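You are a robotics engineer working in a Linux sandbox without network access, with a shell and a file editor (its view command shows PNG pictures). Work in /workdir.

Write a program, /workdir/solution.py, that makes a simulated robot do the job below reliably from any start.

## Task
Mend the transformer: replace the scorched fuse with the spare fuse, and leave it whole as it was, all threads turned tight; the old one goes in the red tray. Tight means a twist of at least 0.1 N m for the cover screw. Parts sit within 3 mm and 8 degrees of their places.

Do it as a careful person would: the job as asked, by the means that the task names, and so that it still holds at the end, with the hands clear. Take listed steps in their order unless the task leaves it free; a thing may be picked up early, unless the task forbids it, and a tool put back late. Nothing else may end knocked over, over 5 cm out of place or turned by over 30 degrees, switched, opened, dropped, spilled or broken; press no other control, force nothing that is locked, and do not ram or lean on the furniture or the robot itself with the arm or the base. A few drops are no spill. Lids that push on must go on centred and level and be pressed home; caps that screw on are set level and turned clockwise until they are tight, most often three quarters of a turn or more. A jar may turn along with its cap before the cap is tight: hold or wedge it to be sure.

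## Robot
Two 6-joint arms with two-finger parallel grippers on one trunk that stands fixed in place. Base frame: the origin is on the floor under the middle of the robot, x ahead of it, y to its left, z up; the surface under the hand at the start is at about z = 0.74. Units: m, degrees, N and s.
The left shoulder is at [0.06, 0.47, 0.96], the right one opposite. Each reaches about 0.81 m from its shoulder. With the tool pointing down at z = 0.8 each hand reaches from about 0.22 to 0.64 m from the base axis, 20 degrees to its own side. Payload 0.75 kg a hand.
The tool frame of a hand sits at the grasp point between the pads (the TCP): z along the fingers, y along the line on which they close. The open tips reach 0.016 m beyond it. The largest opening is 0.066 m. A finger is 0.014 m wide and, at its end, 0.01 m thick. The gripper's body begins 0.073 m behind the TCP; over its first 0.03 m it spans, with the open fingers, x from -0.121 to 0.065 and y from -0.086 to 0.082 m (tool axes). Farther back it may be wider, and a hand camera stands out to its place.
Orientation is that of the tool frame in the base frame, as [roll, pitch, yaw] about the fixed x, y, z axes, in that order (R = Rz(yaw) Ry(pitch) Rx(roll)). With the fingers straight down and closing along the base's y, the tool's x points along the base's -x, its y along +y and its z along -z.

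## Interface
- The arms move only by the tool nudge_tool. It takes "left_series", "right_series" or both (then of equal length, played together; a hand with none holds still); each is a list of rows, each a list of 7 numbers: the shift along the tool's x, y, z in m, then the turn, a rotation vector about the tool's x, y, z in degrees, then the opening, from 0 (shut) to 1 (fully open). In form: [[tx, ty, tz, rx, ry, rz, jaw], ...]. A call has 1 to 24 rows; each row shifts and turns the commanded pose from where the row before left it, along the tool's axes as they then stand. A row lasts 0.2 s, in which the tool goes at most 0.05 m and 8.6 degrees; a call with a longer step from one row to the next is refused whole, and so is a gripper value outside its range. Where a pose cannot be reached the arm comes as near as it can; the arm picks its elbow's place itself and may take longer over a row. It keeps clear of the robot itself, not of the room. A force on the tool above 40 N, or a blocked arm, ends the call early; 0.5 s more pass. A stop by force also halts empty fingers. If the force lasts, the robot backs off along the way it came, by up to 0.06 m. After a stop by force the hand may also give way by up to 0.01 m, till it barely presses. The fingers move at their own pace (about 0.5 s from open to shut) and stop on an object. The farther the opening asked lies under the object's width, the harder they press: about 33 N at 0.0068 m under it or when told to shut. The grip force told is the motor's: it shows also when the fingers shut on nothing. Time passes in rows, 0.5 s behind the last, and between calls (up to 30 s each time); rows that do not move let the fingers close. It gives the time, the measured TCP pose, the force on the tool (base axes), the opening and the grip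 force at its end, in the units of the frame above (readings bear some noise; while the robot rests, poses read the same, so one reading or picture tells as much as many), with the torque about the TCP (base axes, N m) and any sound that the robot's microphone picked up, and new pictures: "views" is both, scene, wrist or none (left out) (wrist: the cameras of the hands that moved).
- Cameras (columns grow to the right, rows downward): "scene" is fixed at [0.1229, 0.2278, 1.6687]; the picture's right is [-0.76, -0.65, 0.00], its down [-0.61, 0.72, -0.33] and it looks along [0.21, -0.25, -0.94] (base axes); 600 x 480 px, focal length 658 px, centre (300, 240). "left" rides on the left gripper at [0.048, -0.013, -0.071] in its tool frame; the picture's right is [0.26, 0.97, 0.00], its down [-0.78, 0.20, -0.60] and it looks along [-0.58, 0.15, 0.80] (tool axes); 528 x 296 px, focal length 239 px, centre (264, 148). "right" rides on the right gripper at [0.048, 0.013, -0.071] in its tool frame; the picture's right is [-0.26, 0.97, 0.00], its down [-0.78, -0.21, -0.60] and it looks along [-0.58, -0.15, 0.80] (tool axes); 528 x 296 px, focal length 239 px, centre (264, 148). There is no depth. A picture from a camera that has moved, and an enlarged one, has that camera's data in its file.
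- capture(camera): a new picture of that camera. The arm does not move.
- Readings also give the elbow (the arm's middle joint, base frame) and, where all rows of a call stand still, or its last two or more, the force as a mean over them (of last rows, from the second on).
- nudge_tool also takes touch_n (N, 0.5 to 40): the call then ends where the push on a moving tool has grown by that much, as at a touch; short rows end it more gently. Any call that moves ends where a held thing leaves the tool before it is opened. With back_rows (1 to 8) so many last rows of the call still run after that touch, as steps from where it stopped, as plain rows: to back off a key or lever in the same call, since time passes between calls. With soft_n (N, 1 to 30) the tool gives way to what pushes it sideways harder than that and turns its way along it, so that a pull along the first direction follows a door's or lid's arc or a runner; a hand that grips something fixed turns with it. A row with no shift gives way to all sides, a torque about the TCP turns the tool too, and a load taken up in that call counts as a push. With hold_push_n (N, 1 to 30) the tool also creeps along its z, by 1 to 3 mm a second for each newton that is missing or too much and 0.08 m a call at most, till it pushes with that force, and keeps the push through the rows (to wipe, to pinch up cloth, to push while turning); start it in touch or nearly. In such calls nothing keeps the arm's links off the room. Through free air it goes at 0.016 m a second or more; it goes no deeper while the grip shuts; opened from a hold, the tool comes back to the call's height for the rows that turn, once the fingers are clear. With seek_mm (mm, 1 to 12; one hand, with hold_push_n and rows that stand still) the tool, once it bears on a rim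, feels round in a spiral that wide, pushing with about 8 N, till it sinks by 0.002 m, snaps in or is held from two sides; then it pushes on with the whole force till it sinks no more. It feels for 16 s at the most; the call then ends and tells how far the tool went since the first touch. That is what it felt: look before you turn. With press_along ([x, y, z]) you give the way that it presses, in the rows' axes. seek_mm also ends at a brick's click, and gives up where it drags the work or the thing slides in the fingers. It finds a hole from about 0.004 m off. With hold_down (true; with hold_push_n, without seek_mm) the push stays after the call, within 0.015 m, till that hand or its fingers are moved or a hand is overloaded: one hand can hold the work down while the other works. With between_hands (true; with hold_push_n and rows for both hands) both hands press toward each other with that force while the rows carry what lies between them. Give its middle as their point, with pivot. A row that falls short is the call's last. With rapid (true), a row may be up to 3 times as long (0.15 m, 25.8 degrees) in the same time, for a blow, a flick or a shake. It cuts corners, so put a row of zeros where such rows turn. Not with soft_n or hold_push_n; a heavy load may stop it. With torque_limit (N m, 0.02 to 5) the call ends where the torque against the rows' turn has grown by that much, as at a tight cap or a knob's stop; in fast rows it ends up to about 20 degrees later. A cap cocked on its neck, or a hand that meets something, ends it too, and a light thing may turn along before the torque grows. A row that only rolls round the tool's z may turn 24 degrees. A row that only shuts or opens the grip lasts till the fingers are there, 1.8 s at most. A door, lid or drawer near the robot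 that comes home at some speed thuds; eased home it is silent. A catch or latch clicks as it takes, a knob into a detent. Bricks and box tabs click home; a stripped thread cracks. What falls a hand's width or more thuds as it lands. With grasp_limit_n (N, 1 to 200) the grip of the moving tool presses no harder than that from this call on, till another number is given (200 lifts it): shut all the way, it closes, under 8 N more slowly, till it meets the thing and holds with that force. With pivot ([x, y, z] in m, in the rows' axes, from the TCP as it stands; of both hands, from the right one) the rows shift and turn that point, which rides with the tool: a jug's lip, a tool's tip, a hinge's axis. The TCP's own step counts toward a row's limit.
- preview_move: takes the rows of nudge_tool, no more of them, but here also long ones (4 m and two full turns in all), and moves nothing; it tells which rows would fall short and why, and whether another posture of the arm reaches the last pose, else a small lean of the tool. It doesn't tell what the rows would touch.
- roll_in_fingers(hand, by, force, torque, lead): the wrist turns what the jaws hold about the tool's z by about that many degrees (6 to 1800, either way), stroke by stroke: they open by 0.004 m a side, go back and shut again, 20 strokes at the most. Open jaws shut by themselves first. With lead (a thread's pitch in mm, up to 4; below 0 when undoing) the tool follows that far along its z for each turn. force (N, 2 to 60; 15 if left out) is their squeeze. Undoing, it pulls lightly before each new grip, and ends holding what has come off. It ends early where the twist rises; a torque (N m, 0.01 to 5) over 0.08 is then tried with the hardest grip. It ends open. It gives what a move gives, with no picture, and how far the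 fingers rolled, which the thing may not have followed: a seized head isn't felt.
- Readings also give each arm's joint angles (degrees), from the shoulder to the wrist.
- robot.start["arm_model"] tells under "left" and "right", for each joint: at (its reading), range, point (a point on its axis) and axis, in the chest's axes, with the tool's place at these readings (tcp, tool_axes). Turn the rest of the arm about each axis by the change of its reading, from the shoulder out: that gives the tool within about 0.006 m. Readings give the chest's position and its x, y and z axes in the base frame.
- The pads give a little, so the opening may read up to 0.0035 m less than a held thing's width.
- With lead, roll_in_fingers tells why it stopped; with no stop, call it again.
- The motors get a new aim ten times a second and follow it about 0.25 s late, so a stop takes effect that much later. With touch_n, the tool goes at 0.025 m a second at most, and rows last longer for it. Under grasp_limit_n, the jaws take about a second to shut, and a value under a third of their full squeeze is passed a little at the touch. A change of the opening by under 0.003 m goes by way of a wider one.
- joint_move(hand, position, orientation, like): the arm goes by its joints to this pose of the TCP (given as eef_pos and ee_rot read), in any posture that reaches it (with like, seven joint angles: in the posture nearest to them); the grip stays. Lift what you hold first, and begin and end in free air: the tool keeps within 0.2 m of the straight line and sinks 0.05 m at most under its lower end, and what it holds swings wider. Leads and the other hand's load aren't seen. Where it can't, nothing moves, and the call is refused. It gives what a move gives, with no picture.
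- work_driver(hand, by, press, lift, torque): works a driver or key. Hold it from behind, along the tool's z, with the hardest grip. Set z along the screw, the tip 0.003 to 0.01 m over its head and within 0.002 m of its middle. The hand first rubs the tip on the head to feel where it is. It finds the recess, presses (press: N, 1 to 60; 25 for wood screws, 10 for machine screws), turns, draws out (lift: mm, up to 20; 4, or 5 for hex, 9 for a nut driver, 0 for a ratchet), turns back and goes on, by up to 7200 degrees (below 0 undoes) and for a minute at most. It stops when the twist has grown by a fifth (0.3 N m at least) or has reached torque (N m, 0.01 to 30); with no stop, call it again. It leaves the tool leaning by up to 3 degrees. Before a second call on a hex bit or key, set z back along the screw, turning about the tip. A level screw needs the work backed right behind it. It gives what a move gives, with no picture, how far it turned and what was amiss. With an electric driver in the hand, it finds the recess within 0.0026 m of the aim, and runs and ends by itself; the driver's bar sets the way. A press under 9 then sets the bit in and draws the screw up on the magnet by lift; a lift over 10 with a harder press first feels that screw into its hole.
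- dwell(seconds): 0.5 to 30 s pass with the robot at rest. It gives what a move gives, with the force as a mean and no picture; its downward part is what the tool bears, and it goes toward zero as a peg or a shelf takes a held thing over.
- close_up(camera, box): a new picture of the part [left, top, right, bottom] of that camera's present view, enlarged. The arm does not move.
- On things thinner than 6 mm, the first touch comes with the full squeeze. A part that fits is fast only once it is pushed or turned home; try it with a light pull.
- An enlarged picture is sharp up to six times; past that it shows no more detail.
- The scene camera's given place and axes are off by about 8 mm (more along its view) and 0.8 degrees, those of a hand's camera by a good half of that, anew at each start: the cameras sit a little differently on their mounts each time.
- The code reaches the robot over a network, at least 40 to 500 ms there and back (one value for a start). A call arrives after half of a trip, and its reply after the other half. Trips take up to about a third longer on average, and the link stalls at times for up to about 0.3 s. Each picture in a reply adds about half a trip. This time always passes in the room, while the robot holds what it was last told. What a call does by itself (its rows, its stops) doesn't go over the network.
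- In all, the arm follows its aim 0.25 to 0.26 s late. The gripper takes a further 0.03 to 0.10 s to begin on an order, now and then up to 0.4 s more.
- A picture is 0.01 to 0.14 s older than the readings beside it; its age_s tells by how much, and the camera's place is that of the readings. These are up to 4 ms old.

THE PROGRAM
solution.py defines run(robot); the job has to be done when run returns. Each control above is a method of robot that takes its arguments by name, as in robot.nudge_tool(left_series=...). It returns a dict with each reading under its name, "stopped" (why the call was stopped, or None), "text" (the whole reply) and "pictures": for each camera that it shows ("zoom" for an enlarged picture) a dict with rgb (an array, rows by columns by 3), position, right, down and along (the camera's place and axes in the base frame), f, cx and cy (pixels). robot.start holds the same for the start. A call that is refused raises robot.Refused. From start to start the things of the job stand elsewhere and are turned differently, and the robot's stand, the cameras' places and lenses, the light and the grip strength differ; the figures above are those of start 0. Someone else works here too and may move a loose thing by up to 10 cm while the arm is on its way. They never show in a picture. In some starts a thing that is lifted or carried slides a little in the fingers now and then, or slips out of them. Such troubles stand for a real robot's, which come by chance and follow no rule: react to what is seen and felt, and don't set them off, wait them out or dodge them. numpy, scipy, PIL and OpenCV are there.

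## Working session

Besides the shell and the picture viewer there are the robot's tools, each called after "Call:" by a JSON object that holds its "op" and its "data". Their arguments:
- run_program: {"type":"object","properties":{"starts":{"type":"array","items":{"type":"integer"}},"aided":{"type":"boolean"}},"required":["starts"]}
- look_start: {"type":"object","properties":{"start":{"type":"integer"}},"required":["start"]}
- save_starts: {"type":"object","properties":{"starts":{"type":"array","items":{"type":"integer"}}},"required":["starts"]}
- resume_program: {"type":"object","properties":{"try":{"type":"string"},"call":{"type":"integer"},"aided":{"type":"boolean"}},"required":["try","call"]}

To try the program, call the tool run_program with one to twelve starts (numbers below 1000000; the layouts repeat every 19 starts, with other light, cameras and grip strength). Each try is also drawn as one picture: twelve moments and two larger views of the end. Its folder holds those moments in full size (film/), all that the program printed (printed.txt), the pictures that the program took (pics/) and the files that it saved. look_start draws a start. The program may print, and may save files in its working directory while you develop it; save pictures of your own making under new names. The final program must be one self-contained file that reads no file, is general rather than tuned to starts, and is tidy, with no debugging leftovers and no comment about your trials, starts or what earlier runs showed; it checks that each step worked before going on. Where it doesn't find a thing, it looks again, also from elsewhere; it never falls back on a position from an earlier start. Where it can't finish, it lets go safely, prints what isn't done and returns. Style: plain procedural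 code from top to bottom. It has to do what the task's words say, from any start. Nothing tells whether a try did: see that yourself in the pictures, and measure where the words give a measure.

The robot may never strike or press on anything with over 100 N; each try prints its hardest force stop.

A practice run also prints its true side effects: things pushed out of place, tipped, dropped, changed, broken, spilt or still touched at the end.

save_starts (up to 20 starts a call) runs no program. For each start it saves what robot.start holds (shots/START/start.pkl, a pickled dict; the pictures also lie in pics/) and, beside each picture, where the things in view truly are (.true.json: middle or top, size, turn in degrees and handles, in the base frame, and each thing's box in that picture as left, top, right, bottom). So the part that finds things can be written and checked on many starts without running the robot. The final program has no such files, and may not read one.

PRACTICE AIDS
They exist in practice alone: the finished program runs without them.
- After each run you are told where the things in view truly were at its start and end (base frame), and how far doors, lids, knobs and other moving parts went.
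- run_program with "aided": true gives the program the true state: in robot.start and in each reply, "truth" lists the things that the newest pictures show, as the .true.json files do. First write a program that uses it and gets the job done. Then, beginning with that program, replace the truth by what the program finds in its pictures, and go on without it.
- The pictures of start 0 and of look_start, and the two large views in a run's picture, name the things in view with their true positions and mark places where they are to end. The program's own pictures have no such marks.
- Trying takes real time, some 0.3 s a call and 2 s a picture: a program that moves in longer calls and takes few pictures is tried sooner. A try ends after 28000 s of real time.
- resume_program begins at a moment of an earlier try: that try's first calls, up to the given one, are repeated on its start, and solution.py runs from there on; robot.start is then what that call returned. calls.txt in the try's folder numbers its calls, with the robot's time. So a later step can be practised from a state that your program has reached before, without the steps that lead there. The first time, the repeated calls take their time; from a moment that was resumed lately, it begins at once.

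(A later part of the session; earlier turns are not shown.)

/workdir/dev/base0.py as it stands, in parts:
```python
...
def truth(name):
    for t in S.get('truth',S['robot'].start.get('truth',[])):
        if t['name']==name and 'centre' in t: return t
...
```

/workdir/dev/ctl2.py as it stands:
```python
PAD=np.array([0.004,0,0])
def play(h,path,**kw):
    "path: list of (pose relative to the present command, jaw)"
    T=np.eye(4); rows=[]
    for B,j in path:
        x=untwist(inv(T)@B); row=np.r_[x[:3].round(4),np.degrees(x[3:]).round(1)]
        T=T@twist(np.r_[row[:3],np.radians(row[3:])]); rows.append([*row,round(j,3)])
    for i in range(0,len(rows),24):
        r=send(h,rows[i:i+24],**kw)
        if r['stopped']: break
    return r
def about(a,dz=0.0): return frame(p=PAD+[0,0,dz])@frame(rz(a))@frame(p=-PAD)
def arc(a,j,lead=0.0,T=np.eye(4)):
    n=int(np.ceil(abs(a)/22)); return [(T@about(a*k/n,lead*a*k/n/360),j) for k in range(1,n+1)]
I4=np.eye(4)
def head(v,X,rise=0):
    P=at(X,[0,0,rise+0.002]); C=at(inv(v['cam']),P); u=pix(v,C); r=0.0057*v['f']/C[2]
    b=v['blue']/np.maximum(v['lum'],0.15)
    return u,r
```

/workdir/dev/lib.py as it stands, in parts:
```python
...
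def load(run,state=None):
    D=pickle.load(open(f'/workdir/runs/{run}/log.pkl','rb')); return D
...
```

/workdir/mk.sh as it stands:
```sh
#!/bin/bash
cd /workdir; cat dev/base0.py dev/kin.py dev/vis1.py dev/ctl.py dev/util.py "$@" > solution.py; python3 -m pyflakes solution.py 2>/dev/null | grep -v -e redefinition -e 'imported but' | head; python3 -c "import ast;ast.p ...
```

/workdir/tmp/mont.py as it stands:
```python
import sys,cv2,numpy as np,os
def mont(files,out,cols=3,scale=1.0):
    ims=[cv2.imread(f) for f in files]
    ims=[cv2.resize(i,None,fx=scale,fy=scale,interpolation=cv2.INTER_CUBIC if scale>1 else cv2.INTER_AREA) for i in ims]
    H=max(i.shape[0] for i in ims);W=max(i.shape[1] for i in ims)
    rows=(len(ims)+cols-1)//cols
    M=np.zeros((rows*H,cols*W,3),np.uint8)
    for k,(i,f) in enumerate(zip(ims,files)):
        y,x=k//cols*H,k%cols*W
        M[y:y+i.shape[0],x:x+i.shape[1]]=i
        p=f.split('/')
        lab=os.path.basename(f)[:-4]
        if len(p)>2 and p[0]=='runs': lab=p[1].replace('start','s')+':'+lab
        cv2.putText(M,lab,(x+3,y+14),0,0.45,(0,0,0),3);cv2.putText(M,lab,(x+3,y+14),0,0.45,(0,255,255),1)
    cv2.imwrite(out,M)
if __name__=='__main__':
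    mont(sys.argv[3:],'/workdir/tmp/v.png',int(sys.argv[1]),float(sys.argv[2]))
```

```bash
cd /workdir; ./mk.sh dev/ctl2.py dev/e10.py; ls runs/015_start24 runs/015_start24/pics; cat runs/015_start24/out.txt; python3 -c "
import pickle
T=pickle.load(open('runs/015_start24/truth.pkl','rb'))
for k,v in T.items(): print(k,v)
"; cat dev/mfit.py | head -40
```

```text
runs/015_start24:
calls.txt
film
film.png
log.pkl
out.txt
pics
printed.txt
solution.py
truth.pkl

runs/015_start24/pics:
000_left.json
000_left.png
000_right.json
000_right.png
000_scene.json
000_scene.png
002_left.json
002_left.png
002_right.json
002_right.png
003_left.json
003_left.png
003_right.json
003_right.png
003_scene.json
003_scene.png
004_left.json
004_left.png
004_right.json
004_right.png
007_right.json
007_right.png
014_left.json
014_left.png
015_left.json
015_left.png
017_zoom.json
017_zoom.png
4 preview 1 every row is in reach
4 preview -1 every row is in reach
transformer base {'name': 'transformer base', 'centre': [0.529, -0.142, 0.768], 'size': [0.164, 0.058, 0.057], 'yaw': -79.0, 'tilt': 0, 'foot_top_z': [0.74, 0.797]}
blue transformer cover {'name': 'blue transformer cover', 'centre': [0.526, -0.128, 0.772], 'size': [0.131, 0.054, 0.055], 'yaw': -79.0, 'tilt': 0, 'foot_top_z': [0.745, 0.8]}
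spare fuse {'name': 'spare fuse', 'centre': [0.369, 0.029, 0.764], 'size': [0.038, 0.01, 0.01], 'yaw': -69.0, 'tilt': 9, 'foot_top_z': [0.758, 0.77]}
cover screw {'name': 'cover screw', 'centre': [0.526, -0.128, 0.796], 'size': [0.011, 0.011, 0.016], 'yaw': -79.0, 'tilt': 0, 'foot_top_z': [0.788, 0.804]}
orange screwdriver {'name': 'orange screwdriver', 'centre': [0.43, -0.324, 0.85], 'size': [0.204, 0.034, 0.031], 'yaw': -134.0, 'tilt': 87, 'foot_top_z': [0.748, 0.953], 'handles': [[0.432, -0.321, 0.907]]}
wooden fuse rest {'name': 'wooden fuse rest', 'centre': [0.376, 0.013, 0.751], 'size': [0.09, 0.04, 0.023], 'yaw': -69.0, 'tilt': 0, 'foot_top_z': [0.74, 0.763]}
wooden tool stand {'name': 'wooden tool stand', 'centre': [0.433, -0.32, 0.773], 'size': [0.08, 0.08, 0.066], 'yaw': -128.0, 'tilt': 0, 'foot_top_z': [0.74, 0.806]}
red tray {'name': 'red tray', 'centre': [0.54, 0.08, 0.752], 'size': [0.11, 0.08, 0.024], 'yaw': -90.0, 'tilt': 0, 'foot_top_z': [0.74, 0.764]}
from scipy.optimize import least_squares
def tagged(v,X,model,reach):
    P,N,U,kind,sign,I=contours(v,X,model)
    z=max(1,(v['f']/240)**(0.8 if reach>3 else 0.4))
    o,st=edges_at(v,U,N,kind,sign,reach*z); k=st>0.04
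    P,N,U,I,st=P[k],N[k],(U+o[:,None]*N)[k],I[k],st[k]
    T=inv(v['cam'])@X; C=at(T,P); m=unit(np.c_[N,-(N*C[:,:2]).sum(1)/C[:,2]])@T[:3,:3]
    A=np.zeros(len(P),int);B=A.copy();F=np.zeros(len(P)); off=np.cumsum([0]+[len(p['V']) for p in model]); Rm=np.zeros((len(P),3))
    for i,p in enumerate(model):
        j=np.where(I==i)[0]
        if not len(j): continue
        V=p['V']; hk=cv2.convexHull(pix(v,at(T,V)).astype(np.float32),returnPoints=False).ravel(); a,b=hk,np.roll(hk,-1)
        Q=P[j]-p['r']*m[j]; d=V[b]-V[a]; f=((Q[:,None]-V[a])*d).sum(2)/(d*d).sum(1); e=np.linalg.norm(V[a]+f.clip(0,1)[...,None]*d-Q[:,None],axis=2).argmin(1)
        A[j]=a[e]+off[i];B[j]=b[e]+off[i];F[j]=f[np.arange(len(j)),e]; Rm[j]=p['r']*m[j]
    return A,B,F,Rm,N,U,z,np.minimum(st/0.15,1)
def model_fit(make,P0,free,G,Xs,reaches=(8,5,4,3,2,2),sig=0.7,prior=None,psig=(0.002,)*3+(0.015,)*3):
    p=dict(P0); Xs=[X.copy() for X in Xs]; prior=prior or [X.copy() for X in Xs]
    for reach in reaches:
        M=make(p); obs=[[tagged(v,X,M,reach) for v in g] for g,X in zip(G,Xs)]
        def verts(q): return np.vstack([m['V'] for m in make(q)])
        V0=verts(p); dV=np.array([(verts(dict(p,**{k:p[k]+0.01}))-V0)/0.01 for k in free])
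        def res(x):
            V=V0+np.tensordot(x[:len(free)],dV,1); out=[(x[:len(free)]+[p[k]-P0[k] for k in free])/3]
            for i,(g,X) in enumerate(zip(G,Xs)):
                Y=X@twist(x[len(free)+6*i:][:6]/1e3); out.append(untwist(inv(prior[i])@Y)/psig)
                for v,(A,B,F,Rm,N,U,z,w) in zip(g,obs[i]):
                    P=V[A]+F[:,None]*(V[B]-V[A])+Rm; r=((U-pix(v,at(inv(v['cam'])@Y,P)))*N).sum(1)/z; c=0.3*reach
                    out.append(w*r/np.sqrt(1+(r/c)**2))
            return np.concatenate(out)
        s=least_squares(res,np.zeros(len(free)+6*len(G)),max_nfev=8,diff_step=None); x=s.x
        for k,d in zip(free,x): p[k]+=d
        Xs=[X@twist(x[len(free)+6*i:][:6]/1e3) for i,X in enumerate(Xs)]
    print({k:round(float(p[k]),2) for k in free},'rms',np.sqrt((s.fun**2).mean()))
    return p,Xs
```

View /workdir/start0/pics/000_scene.png

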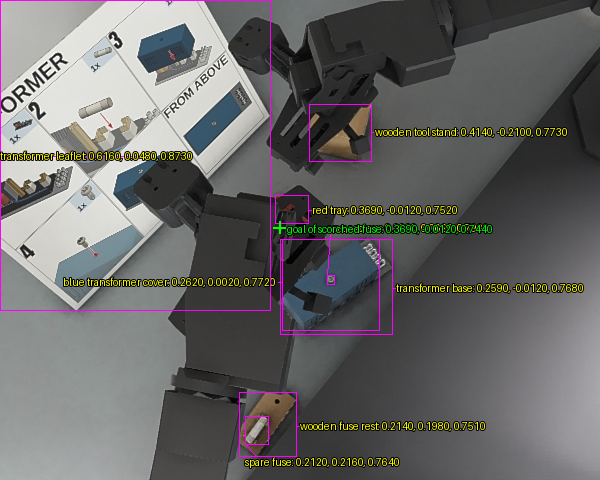

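```bash
cd /workdir; cat > tmp/lay.py <<'E'
import json,glob,numpy as np
for s in range(19):
    T={}
    for f in glob.glob(f'shots/{s}/pics/*.true.json')+glob.glob(f'shots/{s}/*.true.json'):
        d=json.load(open(f)); d=d if isinstance(d,list) else d.get('things',d)
        for t in d:
            if 'centre' in t: T[t['name']]=t
    o=f'{s:2d}'
    for k in ('blue transformer cover','spare fuse','red tray','wooden tool stand','transformer leaflet'):
        t=T.get(k); o+=f" | {k.split()[-1][:4]} "+(f"{t['centre'][0]:.3f} {t['centre'][1]:6.3f} {t['yaw']:4.0f}" if t else ' '*17)
    t=T.get('transformer leaflet')
    if t and s<2: o+=str(t)
    print(o)
E
python3 tmp/lay.py
```

```text
 0 | cove 0.262  0.002 -103 | fuse 0.212  0.216  -86 | tray 0.369 -0.012   95 | stan 0.414 -0.210  -65 | leaf 0.616  0.048  -91{'name': 'transformer leaflet', 'centre': [0.616, 0.048, 0.873], 'size': [0.42, 0.193, 0.265], 'yaw': -91.0, 'tilt': 0, 'foot_top_z': [0.74, 1.005], 'box': [89, 137, 303, 296]}
 1 | cove 0.299 -0.031  -12 | fuse 0.318  0.114  -97 | tray 0.440  0.130  -90 | stan 0.471 -0.282  -84 | leaf 0.701 -0.036  -82{'name': 'transformer leaflet', 'centre': [0.701, -0.036, 0.873], 'size': [0.42, 0.193, 0.265], 'yaw': -82.0, 'tilt': 0, 'foot_top_z': [0.74, 1.005], 'box': [0, 145, 245, 296]}
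 2 | cove 0.299 -0.169  -86 | fuse 0.225  0.092  -90 | tray 0.357 -0.023  -18 | stan 0.431 -0.255  -71 | leaf 0.662 -0.046  -88
 3 | cove 0.357 -0.120 -126 | fuse 0.291  0.144  -82 | tray 0.392  0.099 -173 | stan 0.465 -0.307 -122 | leaf 0.660 -0.127  -97
 4 | cove 0.340 -0.063 -119 | fuse 0.277  0.166  -92 | tray 0.440  0.130  -90 | stan 0.455 -0.314 -117 | leaf                  
 5 | cove 0.526 -0.128  -79 | fuse 0.369  0.029  -69 | tray 0.540  0.080  -90 | stan 0.433 -0.320 -128 | leaf                  
 6 | cove 0.353 -0.268  -75 | fuse 0.402  0.047 -105 | tray 0.451 -0.096  -19 | stan 0.504 -0.323  -65 | leaf                  
 7 | cove 0.526 -0.149 -154 | fuse 0.437  0.012  -83 | tray 0.540  0.030  -90 | stan 0.411 -0.325  -95 | leaf                  
 8 | cove 0.296 -0.040  -95 | fuse 0.425  0.104  -76 | tray 0.412 -0.072   70 | stan 0.375 -0.311  -78 | leaf 0.740 -0.047  -85
 9 | cove 0.312 -0.173  -79 | fuse 0.265  0.098 -105 | tray 0.404  0.005  -35 | stan 0.289 -0.378  -62 | leaf 0.659 -0.129  -82
10 | cove 0.288 -0.197 -112 | fuse 0.244 -0.001 -100 | tray 0.347 -0.044  -88 | stan 0.297 -0.402 -107 | leaf 0.599 -0.067  -98
11 | cove 0.457 -0.089 -116 | fuse 0.340  0.084  -98 | tray 0.321 -0.056   91 | stan 0.467 -0.271 -123 | leaf 0.695 -0.025  -73
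12 | cove 0.240 -0.211  -82 | fuse 0.319  0.141 -111 | tray 0.351 -0.036 -117 | stan 0.402 -0.295  -67 | leaf 0.609 -0.085  -93
13 | cove 0.279 -0.302  -72 | fuse 0.224 -0.074  -97 | tray 0.440 -0.020  -90 | stan 0.448 -0.483 -116 | leaf 0.649 -0.125  -77
14 | cove 0.414 -0.080 -114 | fuse 0.403  0.129  -84 | tray 0.274  0.178   -1 | stan 0.433 -0.296 -116 | leaf 0.674 -0.037 -109
15 | cove 0.351 -0.150 -155 | fuse 0.230  0.092  -98 | tray 0.370 -0.002    7 | stan 0.393 -0.292 -121 | leaf 0.585 -0.172  -83
16 | cove 0.226 -0.036  -83 | fuse 0.382  0.230 -110 | tray 0.371  0.047 -148 | stan 0.298 -0.248  -71 | leaf 0.602  0.091  -96
17 | cove 0.276 -0.062 -117 | fuse 0.239  0.098  -83 | tray 0.338  0.140 -108 | stan 0.278 -0.323  -58 | leaf 0.619 -0.046  -75
18 | cove 0.348 -0.161  -81 | fuse 0.202  0.078  -53 | tray 0.345  0.021   81 | stan 0.337 -0.370  -68 | leaf 0.597 -0.150  -98
```

Call:
{"op": "run_program", "data": {"starts": [19,20,21,22,23,25,26,27,28], "aided": true}}

```text
start 19: the program ran to its end; ended at 26 s after 14 calls; force stops 0; side effects: none; picture: runs/016_start19/film.png
truly, at the start (base frame, m): transformer base middle [0.259, -0.012, 0.768], turned -103.0 degrees; blue transformer cover middle [0.262, 0.002, 0.772], turned -103.0 degrees; spare fuse middle [0.212, 0.216, 0.764], turned -86.0 degrees; cover screw middle [0.262, 0.002, 0.796], turned -103.0 degrees; red tray top [0.369, -0.012, 0.744], turned 95.0 degrees; orange screwdriver middle [0.416, -0.214, 0.85], turned -70.0 degrees; wooden tool stand middle [0.414, -0.21, 0.773], turned -65.0 degrees; red tray middle [0.369, -0.012, 0.752], turned 95.0 degrees; wooden fuse rest middle [0.214, 0.198, 0.751], turned -86.0 degrees; transformer leaflet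 middle [0.616, 0.048, 0.873], turned -91.0 degrees
truly, at the end (base frame, m): transformer base middle [0.259, -0.012, 0.768], turned -103.0 degrees; blue transformer cover middle [0.262, 0.002, 0.772], turned -103.0 degrees; spare fuse middle [0.212, 0.216, 0.764], turned -86.0 degrees; cover screw middle [0.262, 0.002, 0.796], turned -103.0 degrees; red tray top [0.369, -0.012, 0.744], turned 95.0 degrees; wooden fuse rest middle [0.214, 0.198, 0.751], turned -86.0 degrees; orange screwdriver middle [0.416, -0.214, 0.85], turned -70.0 degrees; red tray middle [0.369, -0.012, 0.752], turned 95.0 degrees; wooden tool stand middle [0.414, -0.21, 0.773], turned -65.0 degrees; transformer leaflet middle [0.616, 0.048, 0.873], turned -91.0 degrees

start 20: the program ran to its end; ended at 25 s after 14 calls; force stops 0; side effects: none; picture: runs/016_start20/film.png
truly, at the start (base frame, m): transformer base middle [0.313, -0.034, 0.768], turned -12.0 degrees; blue transformer cover middle [0.299, -0.031, 0.772], turned -12.0 degrees; spare fuse middle [0.318, 0.114, 0.764], turned -97.0 degrees; cover screw middle [0.299, -0.031, 0.796], turned -12.0 degrees; red tray top [0.44, 0.13, 0.744], turned -90.0 degrees; orange screwdriver middle [0.471, -0.287, 0.85], turned -90.0 degrees; wooden fuse rest middle [0.317, 0.096, 0.751], turned -97.0 degrees; red tray middle [0.44, 0.13, 0.752], turned -90.0 degrees; wooden tool stand middle [0.471, -0.282, 0.773], turned -84.0 degrees; transformer leaflet middle [0.701, -0.035, 0.873], turned -82.0 degrees
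truly, at the end (base frame, m): transformer base middle [0.313, -0.034, 0.768], turned -12.0 degrees; blue transformer cover middle [0.299, -0.031, 0.772], turned -12.0 degrees; spare fuse middle [0.318, 0.114, 0.764], turned -97.0 degrees; cover screw middle [0.299, -0.031, 0.796], turned -12.0 degrees; scorched fuse middle [0.335, -0.039, 0.772], turned -12.0 degrees; red tray top [0.44, 0.13, 0.744], turned -90.0 degrees; wooden fuse rest middle [0.317, 0.096, 0.751], turned -97.0 degrees; red tray middle [0.44, 0.13, 0.752], turned -90.0 degrees; orange screwdriver middle [0.471, -0.287, 0.85], turned -90.0 degrees; wooden tool stand middle [0.471, -0.282, 0.773], turned -84.0 degrees; transformer leaflet middle [0.701, -0.035, 0.873], turned -82.0 degrees

start 21: the program ran to its end; ended at 29 s after 14 calls; force stops 0; side effects: none; picture: runs/016_start21/film.png
truly, at the start (base frame, m): transformer base middle [0.3, -0.183, 0.768], turned -86.0 degrees; blue transformer cover middle [0.299, -0.169, 0.772], turned -86.0 degrees; spare fuse middle [0.225, 0.092, 0.764], turned -90.0 degrees; cover screw middle [0.299, -0.169, 0.796], turned -86.0 degrees; red tray top [0.357, -0.023, 0.744], turned -18.0 degrees; red tray middle [0.357, -0.023, 0.752], turned -18.0 degrees; orange screwdriver middle [0.432, -0.26, 0.85], turned -77.0 degrees; wooden fuse rest middle [0.225, 0.074, 0.751], turned -90.0 degrees; wooden tool stand middle [0.431, -0.255, 0.773], turned -71.0 degrees; transformer leaflet middle [0.662, -0.046, 0.873], turned -88.0 degrees
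truly, at the end (base frame, m): transformer base middle [0.3, -0.183, 0.768], turned -86.0 degrees; blue transformer cover middle [0.299, -0.169, 0.772], turned -86.0 degrees; spare fuse middle [0.225, 0.092, 0.764], turned -90.0 degrees; cover screw middle [0.299, -0.169, 0.796], turned -86.0 degrees; red tray top [0.357, -0.023, 0.744], turned -18.0 degrees; wooden fuse rest middle [0.225, 0.074, 0.751], turned -90.0 degrees; red tray middle [0.357, -0.023, 0.752], turned -18.0 degrees; orange screwdriver middle [0.432, -0.26, 0.85], turned -77.0 degrees; wooden tool stand middle [0.431, -0.255, 0.773], turned -71.0 degrees; transformer leaflet middle [0.662, -0.046, 0.873], turned -88.0 degrees

start 22: the program ran to its end; ended at 24 s after 14 calls; force stops 0; side effects: none; picture: runs/016_start22/film.png
truly, at the start (base frame, m): transformer base middle [0.349, -0.131, 0.768], turned -126.0 degrees; blue transformer cover middle [0.357, -0.12, 0.772], turned -126.0 degrees; spare fuse middle [0.291, 0.144, 0.764], turned -82.0 degrees; cover screw middle [0.357, -0.12, 0.796], turned -126.0 degrees; red tray top [0.392, 0.099, 0.744], turned -173.0 degrees; orange screwdriver middle [0.461, -0.312, 0.85], turned -128.0 degrees; red tray middle [0.392, 0.099, 0.752], turned -173.0 degrees; wooden fuse rest middle [0.294, 0.127, 0.751], turned -82.0 degrees; wooden tool stand middle [0.465, -0.307, 0.773], turned -122.0 degrees; transformer leaflet middle [0.66, -0.127, 0.873], turned -97.0 degrees
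truly, at the end (base frame, m): transformer base middle [0.349, -0.131, 0.768], turned -126.0 degrees; blue transformer cover middle [0.357, -0.12, 0.772], turned -126.0 degrees; spare fuse middle [0.291, 0.144, 0.764], turned -82.0 degrees; cover screw middle [0.357, -0.12, 0.796], turned -126.0 degrees; red tray top [0.392, 0.099, 0.744], turned -173.0 degrees; wooden fuse rest middle [0.294, 0.127, 0.751], turned -82.0 degrees; red tray middle [0.392, 0.099, 0.752], turned -173.0 degrees; orange screwdriver middle [0.461, -0.312, 0.85], turned -128.0 degrees; wooden tool stand middle [0.465, -0.307, 0.773], turned -122.0 degrees

start 23: the program ran to its end; ended at 24 s after 14 calls; force stops 0; side effects: none; picture: runs/016_start23/film.png
truly, at the start (base frame, m): transformer base middle [0.333, -0.075, 0.768], turned -119.0 degrees; blue transformer cover middle [0.34, -0.063, 0.772], turned -119.0 degrees; spare fuse middle [0.277, 0.166, 0.764], turned -92.0 degrees; cover screw middle [0.34, -0.063, 0.796], turned -119.0 degrees; red tray top [0.44, 0.13, 0.744], turned -90.0 degrees; orange screwdriver middle [0.452, -0.318, 0.85], turned -123.0 degrees; wooden tool stand middle [0.455, -0.314, 0.773], turned -117.0 degrees; wooden fuse rest middle [0.277, 0.148, 0.751], turned -92.0 degrees; red tray middle [0.44, 0.13, 0.752], turned -90.0 degrees; transformer leaflet middle [0.71, -0.021, 0.873], turned -105.0 degrees
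truly, at the end (base frame, m): transformer base middle [0.333, -0.075, 0.768], turned -119.0 degrees; blue transformer cover middle [0.34, -0.063, 0.772], turned -119.0 degrees; spare fuse middle [0.277, 0.166, 0.764], turned -92.0 degrees; cover screw middle [0.34, -0.063, 0.796], turned -119.0 degrees; red tray top [0.44, 0.13, 0.744], turned -90.0 degrees; wooden fuse rest middle [0.277, 0.148, 0.751], turned -92.0 degrees; red tray middle [0.44, 0.13, 0.752], turned -90.0 degrees; orange screwdriver middle [0.452, -0.318, 0.85], turned -123.0 degrees; wooden tool stand middle [0.455, -0.314, 0.773], turned -117.0 degrees

start 25: the program ran to its end; ended at 29 s after 14 calls; force stops 0; side effects: none; picture: runs/016_start25/film.png
truly, at the start (base frame, m): transformer base middle [0.356, -0.281, 0.768], turned -75.0 degrees; blue transformer cover middle [0.353, -0.268, 0.772], turned -75.0 degrees; spare fuse middle [0.402, 0.047, 0.764], turned -105.0 degrees; cover screw middle [0.353, -0.268, 0.796], turned -75.0 degrees; red tray top [0.451, -0.096, 0.744], turned -19.0 degrees; wooden fuse rest middle [0.398, 0.03, 0.751], turned -105.0 degrees; orange screwdriver middle [0.506, -0.328, 0.85], turned -71.0 degrees; red tray middle [0.451, -0.096, 0.752], turned -19.0 degrees; wooden tool stand middle [0.504, -0.323, 0.773], turned -65.0 degrees
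truly, at the end (base frame, m): transformer base middle [0.356, -0.281, 0.768], turned -75.0 degrees; blue transformer cover middle [0.353, -0.268, 0.772], turned -75.0 degrees; spare fuse middle [0.402, 0.047, 0.764], turned -105.0 degrees; cover screw middle [0.353, -0.268, 0.796], turned -75.0 degrees; red tray top [0.451, -0.096, 0.744], turned -19.0 degrees; wooden fuse rest middle [0.398, 0.03, 0.751], turned -105.0 degrees; red tray middle [0.451, -0.096, 0.752], turned -19.0 degrees; orange screwdriver middle [0.506, -0.328, 0.85], turned -71.0 degrees; wooden tool stand middle [0.504, -0.323, 0.773], turned -65.0 degrees; transformer leaflet middle [0.709, -0.164, 0.873], turned -83.0 degrees
truly, parts that move: brown mailer right inner wall turns from 90 (shut) to 0 (open) degrees: 0 at the start, 0 to 0 on the way, 0 at the end; brown mailer right wall top turns from 90 (shut) to 0 (open) degrees: 0 at the start, 0 to 0 on the way, 0 at the end; brown mailer right front ear turns from 90 (shut) to 0 (open) degrees: -0 at the start, -0 to -0 on the way, -0 at the end; brown mailer right outer wall turns from 90 (shut) to 0 (open) degrees: -0 at the start, -0 to -0 on the way, -0 at the end

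start 26: the program ran to its end; ended at 24 s after 14 calls; force stops 0; side effects: none; picture: runs/016_start26/film.png
truly, at the start (base frame, m): transformer base middle [0.514, -0.155, 0.768], turned -154.0 degrees; blue transformer cover middle [0.526, -0.149, 0.772], turned -154.0 degrees; spare fuse middle [0.437, 0.012, 0.764], turned -83.0 degrees; cover screw middle [0.526, -0.149, 0.796], turned -154.0 degrees; scorched fuse middle [0.493, -0.165, 0.772], turned -154.0 degrees; red tray top [0.54, 0.03, 0.744], turned -90.0 degrees; orange screwdriver middle [0.41, -0.33, 0.85], turned -101.0 degrees; wooden tool stand middle [0.411, -0.325, 0.773], turned -95.0 degrees; wooden fuse rest middle [0.44, -0.005, 0.751], turned -83.0 degrees; red tray middle [0.54, 0.03, 0.752], turned -90.0 degrees; transformer leaflet middle [0.793, -0.083, 0.873], turned -94.0 degrees
truly, at the end (base frame, m): transformer base middle [0.514, -0.155, 0.768], turned -154.0 degrees; blue transformer cover middle [0.526, -0.149, 0.772], turned -154.0 degrees; spare fuse middle [0.437, 0.012, 0.764], turned -83.0 degrees; scorched fuse middle [0.493, -0.165, 0.772], turned -154.0 degrees; red tray top [0.54, 0.03, 0.744], turned -90.0 degrees; wooden fuse rest middle [0.44, -0.005, 0.751], turned -83.0 degrees; red tray middle [0.54, 0.03, 0.752], turned -90.0 degrees; orange screwdriver middle [0.41, -0.33, 0.85], turned -101.0 degrees; wooden tool stand middle [0.411, -0.325, 0.773], turned -95.0 degrees; transformer leaflet middle [0.793, -0.083, 0.873], turned -94.0 degrees

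start 27: the program ran to its end; ended at 26 s after 14 calls; force stops 0; side effects: none; picture: runs/016_start27/film.png
truly, at the start (base frame, m): transformer base middle [0.295, -0.054, 0.768], turned -95.0 degrees; blue transformer cover middle [0.296, -0.04, 0.772], turned -95.0 degrees; spare fuse middle [0.425, 0.104, 0.764], turned -76.0 degrees; cover screw middle [0.296, -0.04, 0.796], turned -95.0 degrees; red tray top [0.412, -0.072, 0.744], turned 70.0 degrees; orange screwdriver middle [0.376, -0.316, 0.85], turned -84.0 degrees; wooden tool stand middle [0.375, -0.311, 0.773], turned -78.0 degrees; red tray middle [0.412, -0.072, 0.752], turned 70.0 degrees; wooden fuse rest middle [0.43, 0.087, 0.751], turned -76.0 degrees; transformer leaflet middle [0.74, -0.047, 0.873], turned -85.0 degrees
truly, at the end (base frame, m): transformer base middle [0.295, -0.054, 0.768], turned -95.0 degrees; blue transformer cover middle [0.296, -0.04, 0.772], turned -95.0 degrees; spare fuse middle [0.425, 0.104, 0.764], turned -76.0 degrees; cover screw middle [0.296, -0.04, 0.796], turned -95.0 degrees; red tray top [0.412, -0.072, 0.744], turned 70.0 degrees; wooden fuse rest middle [0.43, 0.087, 0.751], turned -76.0 degrees; red tray middle [0.412, -0.072, 0.752], turned 70.0 degrees; orange screwdriver middle [0.376, -0.316, 0.85], turned -84.0 degrees; wooden tool stand middle [0.375, -0.311, 0.773], turned -78.0 degrees; transformer leaflet middle [0.74, -0.047, 0.873], turned -85.0 degrees

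start 28: the program ran to its end; ended at 24 s after 14 calls; force stops 0; side effects: none; picture: runs/016_start28/film.png
truly, at the start (base frame, m): transformer base middle [0.314, -0.186, 0.768], turned -79.0 degrees; blue transformer cover middle [0.312, -0.172, 0.772], turned -79.0 degrees; spare fuse middle [0.265, 0.098, 0.764], turned -105.0 degrees; cover screw middle [0.312, -0.172, 0.796], turned -79.0 degrees; red tray top [0.404, 0.005, 0.744], turned -35.0 degrees; orange screwdriver middle [0.291, -0.383, 0.85], turned -68.0 degrees; wooden tool stand middle [0.289, -0.378, 0.773], turned -62.0 degrees; red tray middle [0.404, 0.005, 0.752], turned -35.0 degrees; wooden fuse rest middle [0.261, 0.08, 0.751], turned -105.0 degrees; transformer leaflet middle [0.659, -0.128, 0.873], turned -82.0 degrees
truly, at the end (base frame, m): transformer base middle [0.314, -0.186, 0.768], turned -79.0 degrees; blue transformer cover middle [0.312, -0.172, 0.772], turned -79.0 degrees; spare fuse middle [0.265, 0.098, 0.764], turned -105.0 degrees; cover screw middle [0.312, -0.172, 0.796], turned -79.0 degrees; red tray top [0.404, 0.005, 0.744], turned -35.0 degrees; wooden fuse rest middle [0.261, 0.08, 0.751], turned -105.0 degrees; red tray middle [0.404, 0.005, 0.752], turned -35.0 degrees; orange screwdriver middle [0.291, -0.383, 0.85], turned -68.0 degrees; wooden tool stand middle [0.289, -0.378, 0.773], turned -62.0 degrees; transformer leaflet middle [0.659, -0.128, 0.873], turned -82.0 degrees
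```

Call:
{"op": "run_program", "data": {"starts": [29,30,31,32,33,34,36,37], "aided": true}}

```text
start 29: the program ran to its end; ended at 26 s after 14 calls; force stops 0; side effects: none; picture: runs/017_start29/film.png
truly, at the start (base frame, m): transformer base middle [0.283, -0.21, 0.768], turned -112.0 degrees; blue transformer cover middle [0.288, -0.197, 0.772], turned -112.0 degrees; spare fuse middle [0.244, -0.001, 0.764], turned -100.0 degrees; cover screw middle [0.288, -0.197, 0.796], turned -112.0 degrees; red tray top [0.347, -0.044, 0.744], turned -88.0 degrees; wooden fuse rest middle [0.242, -0.019, 0.751], turned -100.0 degrees; red tray middle [0.347, -0.044, 0.752], turned -88.0 degrees; orange screwdriver middle [0.295, -0.407, 0.85], turned -113.0 degrees; wooden tool stand middle [0.297, -0.402, 0.773], turned -107.0 degrees; transformer leaflet middle [0.599, -0.066, 0.873], turned -98.0 degrees
truly, at the end (base frame, m): transformer base middle [0.283, -0.21, 0.768], turned -112.0 degrees; blue transformer cover middle [0.288, -0.197, 0.772], turned -112.0 degrees; spare fuse middle [0.244, -0.001, 0.764], turned -100.0 degrees; cover screw middle [0.288, -0.197, 0.796], turned -112.0 degrees; red tray top [0.347, -0.044, 0.744], turned -88.0 degrees; wooden fuse rest middle [0.242, -0.019, 0.751], turned -100.0 degrees; red tray middle [0.347, -0.044, 0.752], turned -88.0 degrees; orange screwdriver middle [0.295, -0.407, 0.85], turned -113.0 degrees; wooden tool stand middle [0.297, -0.402, 0.773], turned -107.0 degrees; transformer leaflet middle [0.599, -0.066, 0.873], turned -98.0 degrees
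truly, parts that move: brown mailer right inner wall turns from 90 (shut) to 0 (open) degrees: 0 at the start, 0 to 0 on the way, 0 at the end; brown mailer right wall top turns from 90 (shut) to 0 (open) degrees: 0 at the start, 0 to 0 on the way, 0 at the end; brown mailer right outer wall turns from 90 (shut) to 0 (open) degrees: -0 at the start, -0 to -0 on the way, -0 at the end

start 30: the program ran to its end; ended at 29 s after 14 calls; force stops 0; side effects: none; picture: runs/017_start30/film.png
truly, at the start (base frame, m): transformer base middle [0.451, -0.101, 0.768], turned -116.0 degrees; blue transformer cover middle [0.457, -0.089, 0.772], turned -116.0 degrees; spare fuse middle [0.34, 0.084, 0.764], turned -98.0 degrees; cover screw middle [0.457, -0.089, 0.796], turned -116.0 degrees; red tray top [0.321, -0.056, 0.744], turned 91.0 degrees; orange screwdriver middle [0.464, -0.275, 0.85], turned -129.0 degrees; wooden tool stand middle [0.467, -0.271, 0.773], turned -123.0 degrees; wooden fuse rest middle [0.339, 0.066, 0.751], turned -98.0 degrees; red tray middle [0.321, -0.056, 0.752], turned 91.0 degrees; transformer leaflet middle [0.695, -0.025, 0.873], turned -73.0 degrees
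truly, at the end (base frame, m): transformer base middle [0.451, -0.101, 0.768], turned -116.0 degrees; blue transformer cover middle [0.457, -0.089, 0.772], turned -116.0 degrees; spare fuse middle [0.34, 0.084, 0.764], turned -98.0 degrees; red tray top [0.321, -0.056, 0.744], turned 91.0 degrees; wooden fuse rest middle [0.339, 0.066, 0.751], turned -98.0 degrees; red tray middle [0.321, -0.056, 0.752], turned 91.0 degrees; orange screwdriver middle [0.464, -0.275, 0.85], turned -129.0 degrees; wooden tool stand middle [0.467, -0.271, 0.773], turned -123.0 degrees; transformer leaflet middle [0.695, -0.025, 0.873], turned -73.0 degrees

start 31: the program ran to its end; ended at 25 s after 14 calls; force stops 0; side effects: none; picture: runs/017_start31/film.png
truly, at the start (base frame, m): blue transformer cover middle [0.24, -0.211, 0.772], turned -82.0 degrees; spare fuse middle [0.319, 0.141, 0.764], turned -111.0 degrees; red tray top [0.351, -0.036, 0.744], turned -117.0 degrees; red tray middle [0.351, -0.036, 0.752], turned -117.0 degrees; orange screwdriver middle [0.404, -0.3, 0.85], turned -73.0 degrees; wooden fuse rest middle [0.313, 0.124, 0.751], turned -111.0 degrees; wooden tool stand middle [0.402, -0.295, 0.773], turned -67.0 degrees; transformer leaflet middle [0.609, -0.085, 0.873], turned -93.0 degrees
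truly, at the end (base frame, m): transformer base middle [0.242, -0.225, 0.768], turned -82.0 degrees; blue transformer cover middle [0.24, -0.211, 0.772], turned -82.0 degrees; spare fuse middle [0.319, 0.141, 0.764], turned -111.0 degrees; red tray top [0.351, -0.036, 0.744], turned -117.0 degrees; wooden fuse rest middle [0.313, 0.124, 0.751], turned -111.0 degrees; red tray middle [0.351, -0.036, 0.752], turned -117.0 degrees; orange screwdriver middle [0.404, -0.3, 0.85], turned -73.0 degrees; wooden tool stand middle [0.402, -0.295, 0.773], turned -67.0 degrees; transformer leaflet middle [0.609, -0.085, 0.873], turned -93.0 degrees
truly, parts that move: brown mailer right inner wall turns from 90 (shut) to 0 (open) degrees: 0 at the start, 0 to 0 on the way, 0 at the end; brown mailer right wall top turns from 90 (shut) to 0 (open) degrees: 0 at the start, 0 to 0 on the way, 0 at the end

start 32: the program ran to its end; ended at 27 s after 14 calls; force stops 0; side effects: none; picture: runs/017_start32/film.png
truly, at the start (base frame, m): transformer base middle [0.284, -0.315, 0.768], turned -72.0 degrees; blue transformer cover middle [0.279, -0.302, 0.772], turned -72.0 degrees; spare fuse middle [0.224, -0.074, 0.764], turned -97.0 degrees; cover screw middle [0.279, -0.302, 0.796], turned -72.0 degrees; red tray top [0.44, -0.02, 0.744], turned -90.0 degrees; wooden fuse rest middle [0.223, -0.092, 0.751], turned -97.0 degrees; red tray middle [0.44, -0.02, 0.752], turned -90.0 degrees; orange screwdriver middle [0.445, -0.488, 0.85], turned -122.0 degrees; wooden tool stand middle [0.448, -0.483, 0.773], turned -116.0 degrees; transformer leaflet middle [0.649, -0.125, 0.873], turned -77.0 degrees
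truly, at the end (base frame, m): transformer base middle [0.284, -0.315, 0.768], turned -72.0 degrees; blue transformer cover middle [0.279, -0.302, 0.772], turned -72.0 degrees; spare fuse middle [0.224, -0.074, 0.764], turned -97.0 degrees; cover screw middle [0.279, -0.302, 0.796], turned -72.0 degrees; red tray top [0.44, -0.02, 0.744], turned -90.0 degrees; wooden fuse rest middle [0.223, -0.092, 0.751], turned -97.0 degrees; red tray middle [0.44, -0.02, 0.752], turned -90.0 degrees; orange screwdriver middle [0.445, -0.488, 0.85], turned -122.0 degrees; wooden tool stand middle [0.448, -0.483, 0.773], turned -116.0 degrees; transformer leaflet middle [0.649, -0.125, 0.873], turned -77.0 degrees
truly, parts that move: brown mailer right inner wall turns from 90 (shut) to 0 (open) degrees: 0 at the start, 0 to 0 on the way, 0 at the end; brown mailer right wall top turns from 90 (shut) to 0 (open) degrees: 0 at the start, 0 to 0 on the way, 0 at the end; brown mailer right front ear turns from 90 (shut) to 0 (open) degrees: -0 at the start, -0 to -0 on the way, -0 at the end; brown mailer right outer wall turns from 90 (shut) to 0 (open) degrees: -0 at the start, -0 to -0 on the way, -0 at the end

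start 33: the program ran to its end; ended at 24 s after 14 calls; force stops 0; side effects: none; picture: runs/017_start33/film.png
truly, at the start (base frame, m): transformer base middle [0.408, -0.093, 0.768], turned -114.0 degrees; blue transformer cover middle [0.414, -0.08, 0.772], turned -114.0 degrees; spare fuse middle [0.403, 0.129, 0.764], turned -84.0 degrees; cover screw middle [0.414, -0.08, 0.796], turned -114.0 degrees; red tray top [0.274, 0.178, 0.744], turned -1.0 degrees; orange screwdriver middle [0.43, -0.301, 0.85], turned -122.0 degrees; red tray middle [0.274, 0.178, 0.752], turned -1.0 degrees; wooden fuse rest middle [0.406, 0.112, 0.751], turned -84.0 degrees; wooden tool stand middle [0.433, -0.296, 0.773], turned -116.0 degrees; transformer leaflet middle [0.674, -0.036, 0.873], turned -109.0 degrees
truly, at the end (base frame, m): transformer base middle [0.408, -0.093, 0.768], turned -114.0 degrees; blue transformer cover middle [0.414, -0.08, 0.772], turned -114.0 degrees; spare fuse middle [0.403, 0.129, 0.764], turned -84.0 degrees; cover screw middle [0.414, -0.08, 0.796], turned -114.0 degrees; red tray top [0.274, 0.178, 0.744], turned -1.0 degrees; wooden fuse rest middle [0.406, 0.112, 0.751], turned -84.0 degrees; red tray middle [0.274, 0.178, 0.752], turned -1.0 degrees; orange screwdriver middle [0.43, -0.301, 0.85], turned -122.0 degrees; transformer leaflet middle [0.674, -0.036, 0.873], turned -109.0 degrees; wooden tool stand middle [0.433, -0.296, 0.773], turned -116.0 degrees; roll of paper tape middle [0.77, 0.33, 0.752], turned -90.0 degrees

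start 34: the program ran to its end; ended at 22 s after 14 calls; force stops 0; side effects: none; picture: runs/017_start34/film.png
truly, at the start (base frame, m): transformer base middle [0.338, -0.156, 0.768], turned -155.0 degrees; blue transformer cover middle [0.351, -0.15, 0.772], turned -155.0 degrees; cover screw middle [0.351, -0.15, 0.796], turned -155.0 degrees; red tray top [0.37, -0.002, 0.744], turned 7.0 degrees; orange screwdriver middle [0.39, -0.296, 0.85], turned -127.0 degrees; wooden tool stand middle [0.393, -0.292, 0.773], turned -121.0 degrees; red tray middle [0.37, -0.002, 0.752], turned 7.0 degrees; transformer leaflet middle [0.585, -0.172, 0.873], turned -83.0 degrees
truly, at the end (base frame, m): transformer base middle [0.338, -0.156, 0.768], turned -155.0 degrees; blue transformer cover middle [0.351, -0.15, 0.772], turned -155.0 degrees; spare fuse middle [0.23, 0.092, 0.764], turned -98.0 degrees; cover screw middle [0.351, -0.15, 0.796], turned -155.0 degrees; scorched fuse middle [0.317, -0.166, 0.772], turned -155.0 degrees; red tray top [0.37, -0.002, 0.744], turned 7.0 degrees; wooden fuse rest middle [0.228, 0.074, 0.751], turned -98.0 degrees; red tray middle [0.37, -0.002, 0.752], turned 7.0 degrees; orange screwdriver middle [0.39, -0.296, 0.85], turned -127.0 degrees; wooden tool stand middle [0.393, -0.292, 0.773], turned -121.0 degrees; transformer leaflet middle [0.585, -0.172, 0.873], turned -83.0 degrees

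start 36: the program ran to its end; ended at 26 s after 14 calls; force stops 0; side effects: none; picture: runs/017_start36/film.png
truly, at the start (base frame, m): transformer base middle [0.27, -0.075, 0.768], turned -117.0 degrees; blue transformer cover middle [0.276, -0.062, 0.772], turned -117.0 degrees; spare fuse middle [0.239, 0.098, 0.764], turned -83.0 degrees; cover screw middle [0.276, -0.062, 0.796], turned -117.0 degrees; red tray top [0.338, 0.14, 0.744], turned -108.0 degrees; orange screwdriver middle [0.281, -0.327, 0.85], turned -64.0 degrees; wooden fuse rest middle [0.242, 0.081, 0.751], turned -83.0 degrees; red tray middle [0.338, 0.14, 0.752], turned -108.0 degrees; wooden tool stand middle [0.279, -0.323, 0.773], turned -58.0 degrees; transformer leaflet middle [0.619, -0.046, 0.873], turned -75.0 degrees
truly, at the end (base frame, m): transformer base middle [0.27, -0.075, 0.768], turned -117.0 degrees; blue transformer cover middle [0.276, -0.062, 0.772], turned -117.0 degrees; spare fuse middle [0.239, 0.098, 0.764], turned -83.0 degrees; cover screw middle [0.276, -0.062, 0.796], turned -117.0 degrees; red tray top [0.338, 0.14, 0.744], turned -108.0 degrees; wooden fuse rest middle [0.242, 0.081, 0.751], turned -83.0 degrees; red tray middle [0.338, 0.14, 0.752], turned -108.0 degrees; orange screwdriver middle [0.281, -0.327, 0.85], turned -64.0 degrees; wooden tool stand middle [0.279, -0.323, 0.773], turned -58.0 degrees; transformer leaflet middle [0.619, -0.046, 0.873], turned -75.0 degrees

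start 37: the program ran to its end; ended at 28 s after 14 calls; force stops 0; side effects: none; picture: runs/017_start37/film.png
truly, at the start (base frame, m): transformer base middle [0.35, -0.175, 0.768], turned -81.0 degrees; blue transformer cover middle [0.348, -0.161, 0.772], turned -81.0 degrees; spare fuse middle [0.202, 0.078, 0.764], turned -53.0 degrees; cover screw middle [0.348, -0.161, 0.796], turned -81.0 degrees; red tray top [0.345, 0.021, 0.744], turned 81.0 degrees; orange screwdriver middle [0.339, -0.375, 0.85], turned -74.0 degrees; red tray middle [0.345, 0.021, 0.752], turned 81.0 degrees; wooden fuse rest middle [0.214, 0.064, 0.751], turned -53.0 degrees; wooden tool stand middle [0.337, -0.37, 0.773], turned -68.0 degrees; transformer leaflet middle [0.597, -0.15, 0.873], turned -98.0 degrees
truly, at the end (base frame, m): transformer base middle [0.35, -0.175, 0.768], turned -81.0 degrees; blue transformer cover middle [0.348, -0.161, 0.772], turned -81.0 degrees; spare fuse middle [0.202, 0.078, 0.764], turned -53.0 degrees; cover screw middle [0.348, -0.161, 0.796], turned -81.0 degrees; red tray top [0.345, 0.021, 0.744], turned 81.0 degrees; wooden fuse rest middle [0.214, 0.064, 0.751], turned -53.0 degrees; red tray middle [0.345, 0.021, 0.752], turned 81.0 degrees; orange screwdriver middle [0.339, -0.375, 0.85], turned -74.0 degrees; wooden tool stand middle [0.337, -0.37, 0.773], turned -68.0 degrees; transformer leaflet middle [0.597, -0.15, 0.873], turned -98.0 degrees
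truly, parts that move: brown mailer right inner wall turns from 90 (shut) to 0 (open) degrees: 0 at the start, 0 to 0 on the way, 0 at the end; brown mailer right wall top turns from 90 (shut) to 0 (open) degrees: 0 at the start, 0 to 0 on the way, 0 at the end
```

```bash
cd /workdir; grep -h preview runs/01[67]_*/out.txt | cut -c1-150 | sort | uniq -c; python3 tmp/mont.py 3 0.8 runs/016_start19/pics/003_scene.png runs/016_start26/pics/003_scene.png runs/017_start32/pics/003_scene.png runs/016_start19/pics/002_right.png runs/016_start26/pics/002_right.png runs/017_start32/pics/002_right.png runs/016_start19/pics/003_left.png runs/016_start26/pics/003_left.png runs/017_start32/pics/003_left.png
```

```text
     17 4 preview -1 every row is in reach
     17 4 preview 1 every row is in reach
```

View /workdir/tmp/v.png

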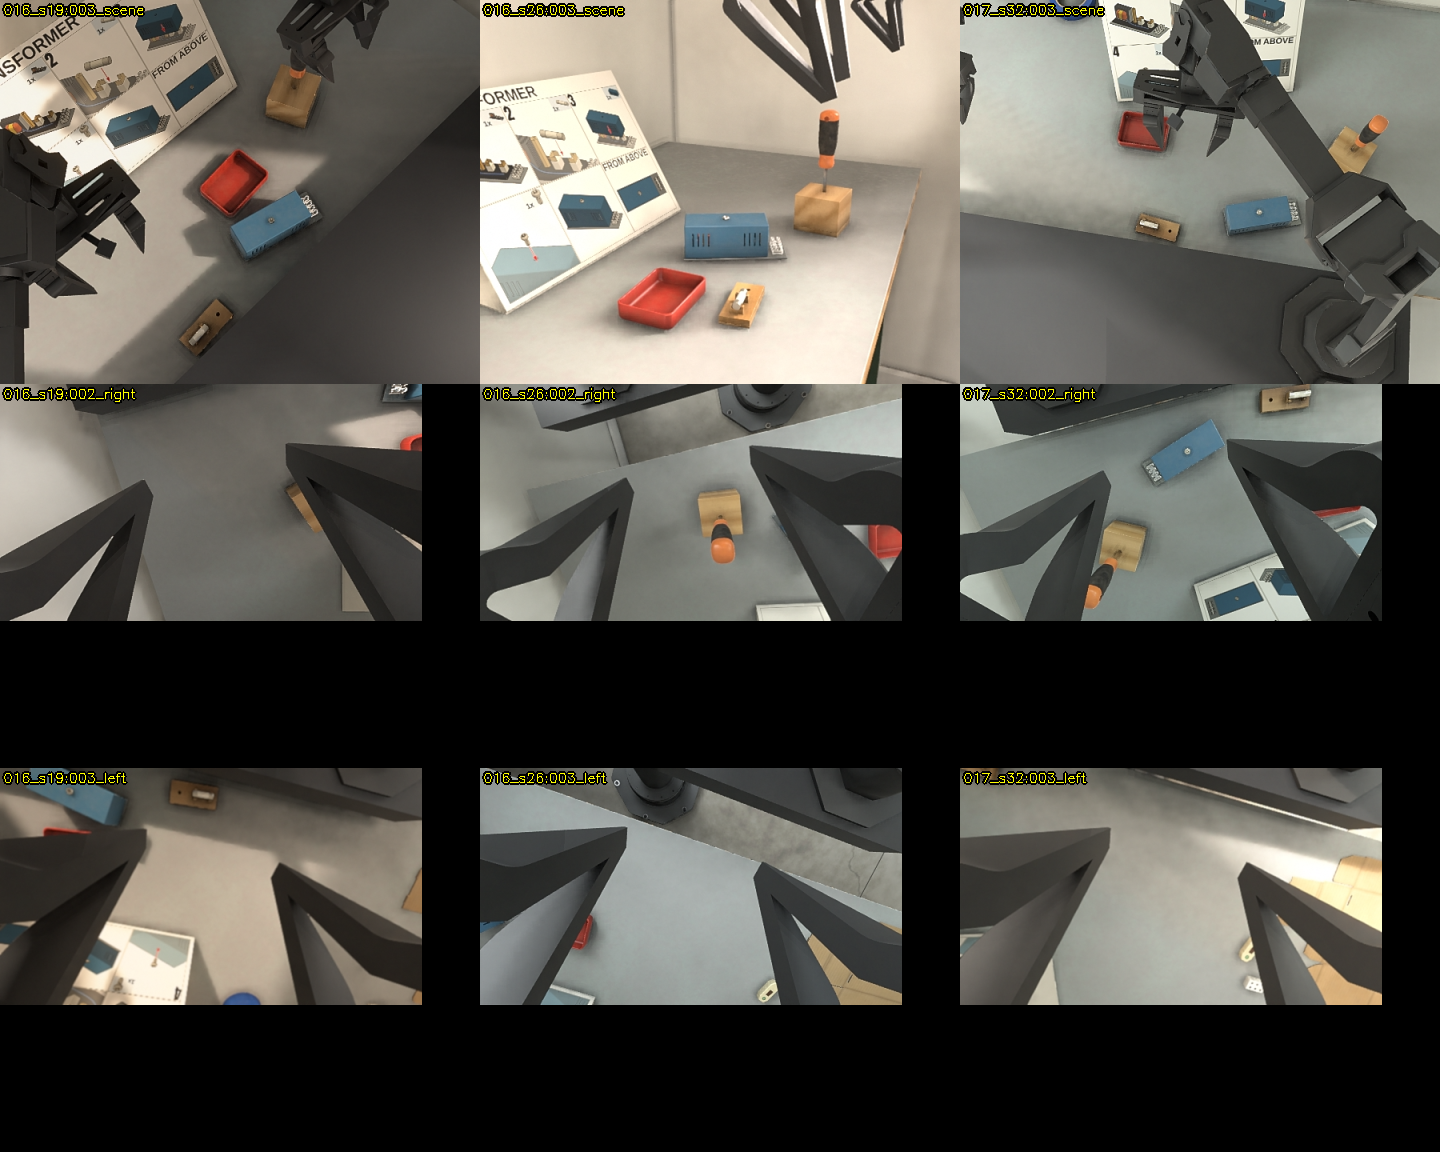

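```bash
cd /workdir; python3 tmp/mont.py 3 0.9 runs/016_start19/pics/*zoom.png runs/016_start26/pics/*zoom.png runs/017_start32/pics/*zoom.png runs/016_start20/pics/*zoom.png runs/016_start22/pics/*zoom.png runs/017_start37/pics/*zoom.png; ls runs/016_start19/pics/ | grep png; grep -l "pedestal\|'brass'" tmp/*.py dev/*.py
```

```text
000_left.png
000_right.png
000_scene.png
002_left.png
002_right.png
003_left.png
003_right.png
003_scene.png
004_left.png
004_right.png
007_right.png
015_left.png
016_left.png
017_zoom.png
dev/a12.py
dev/a9.py
dev/vis2.py
```

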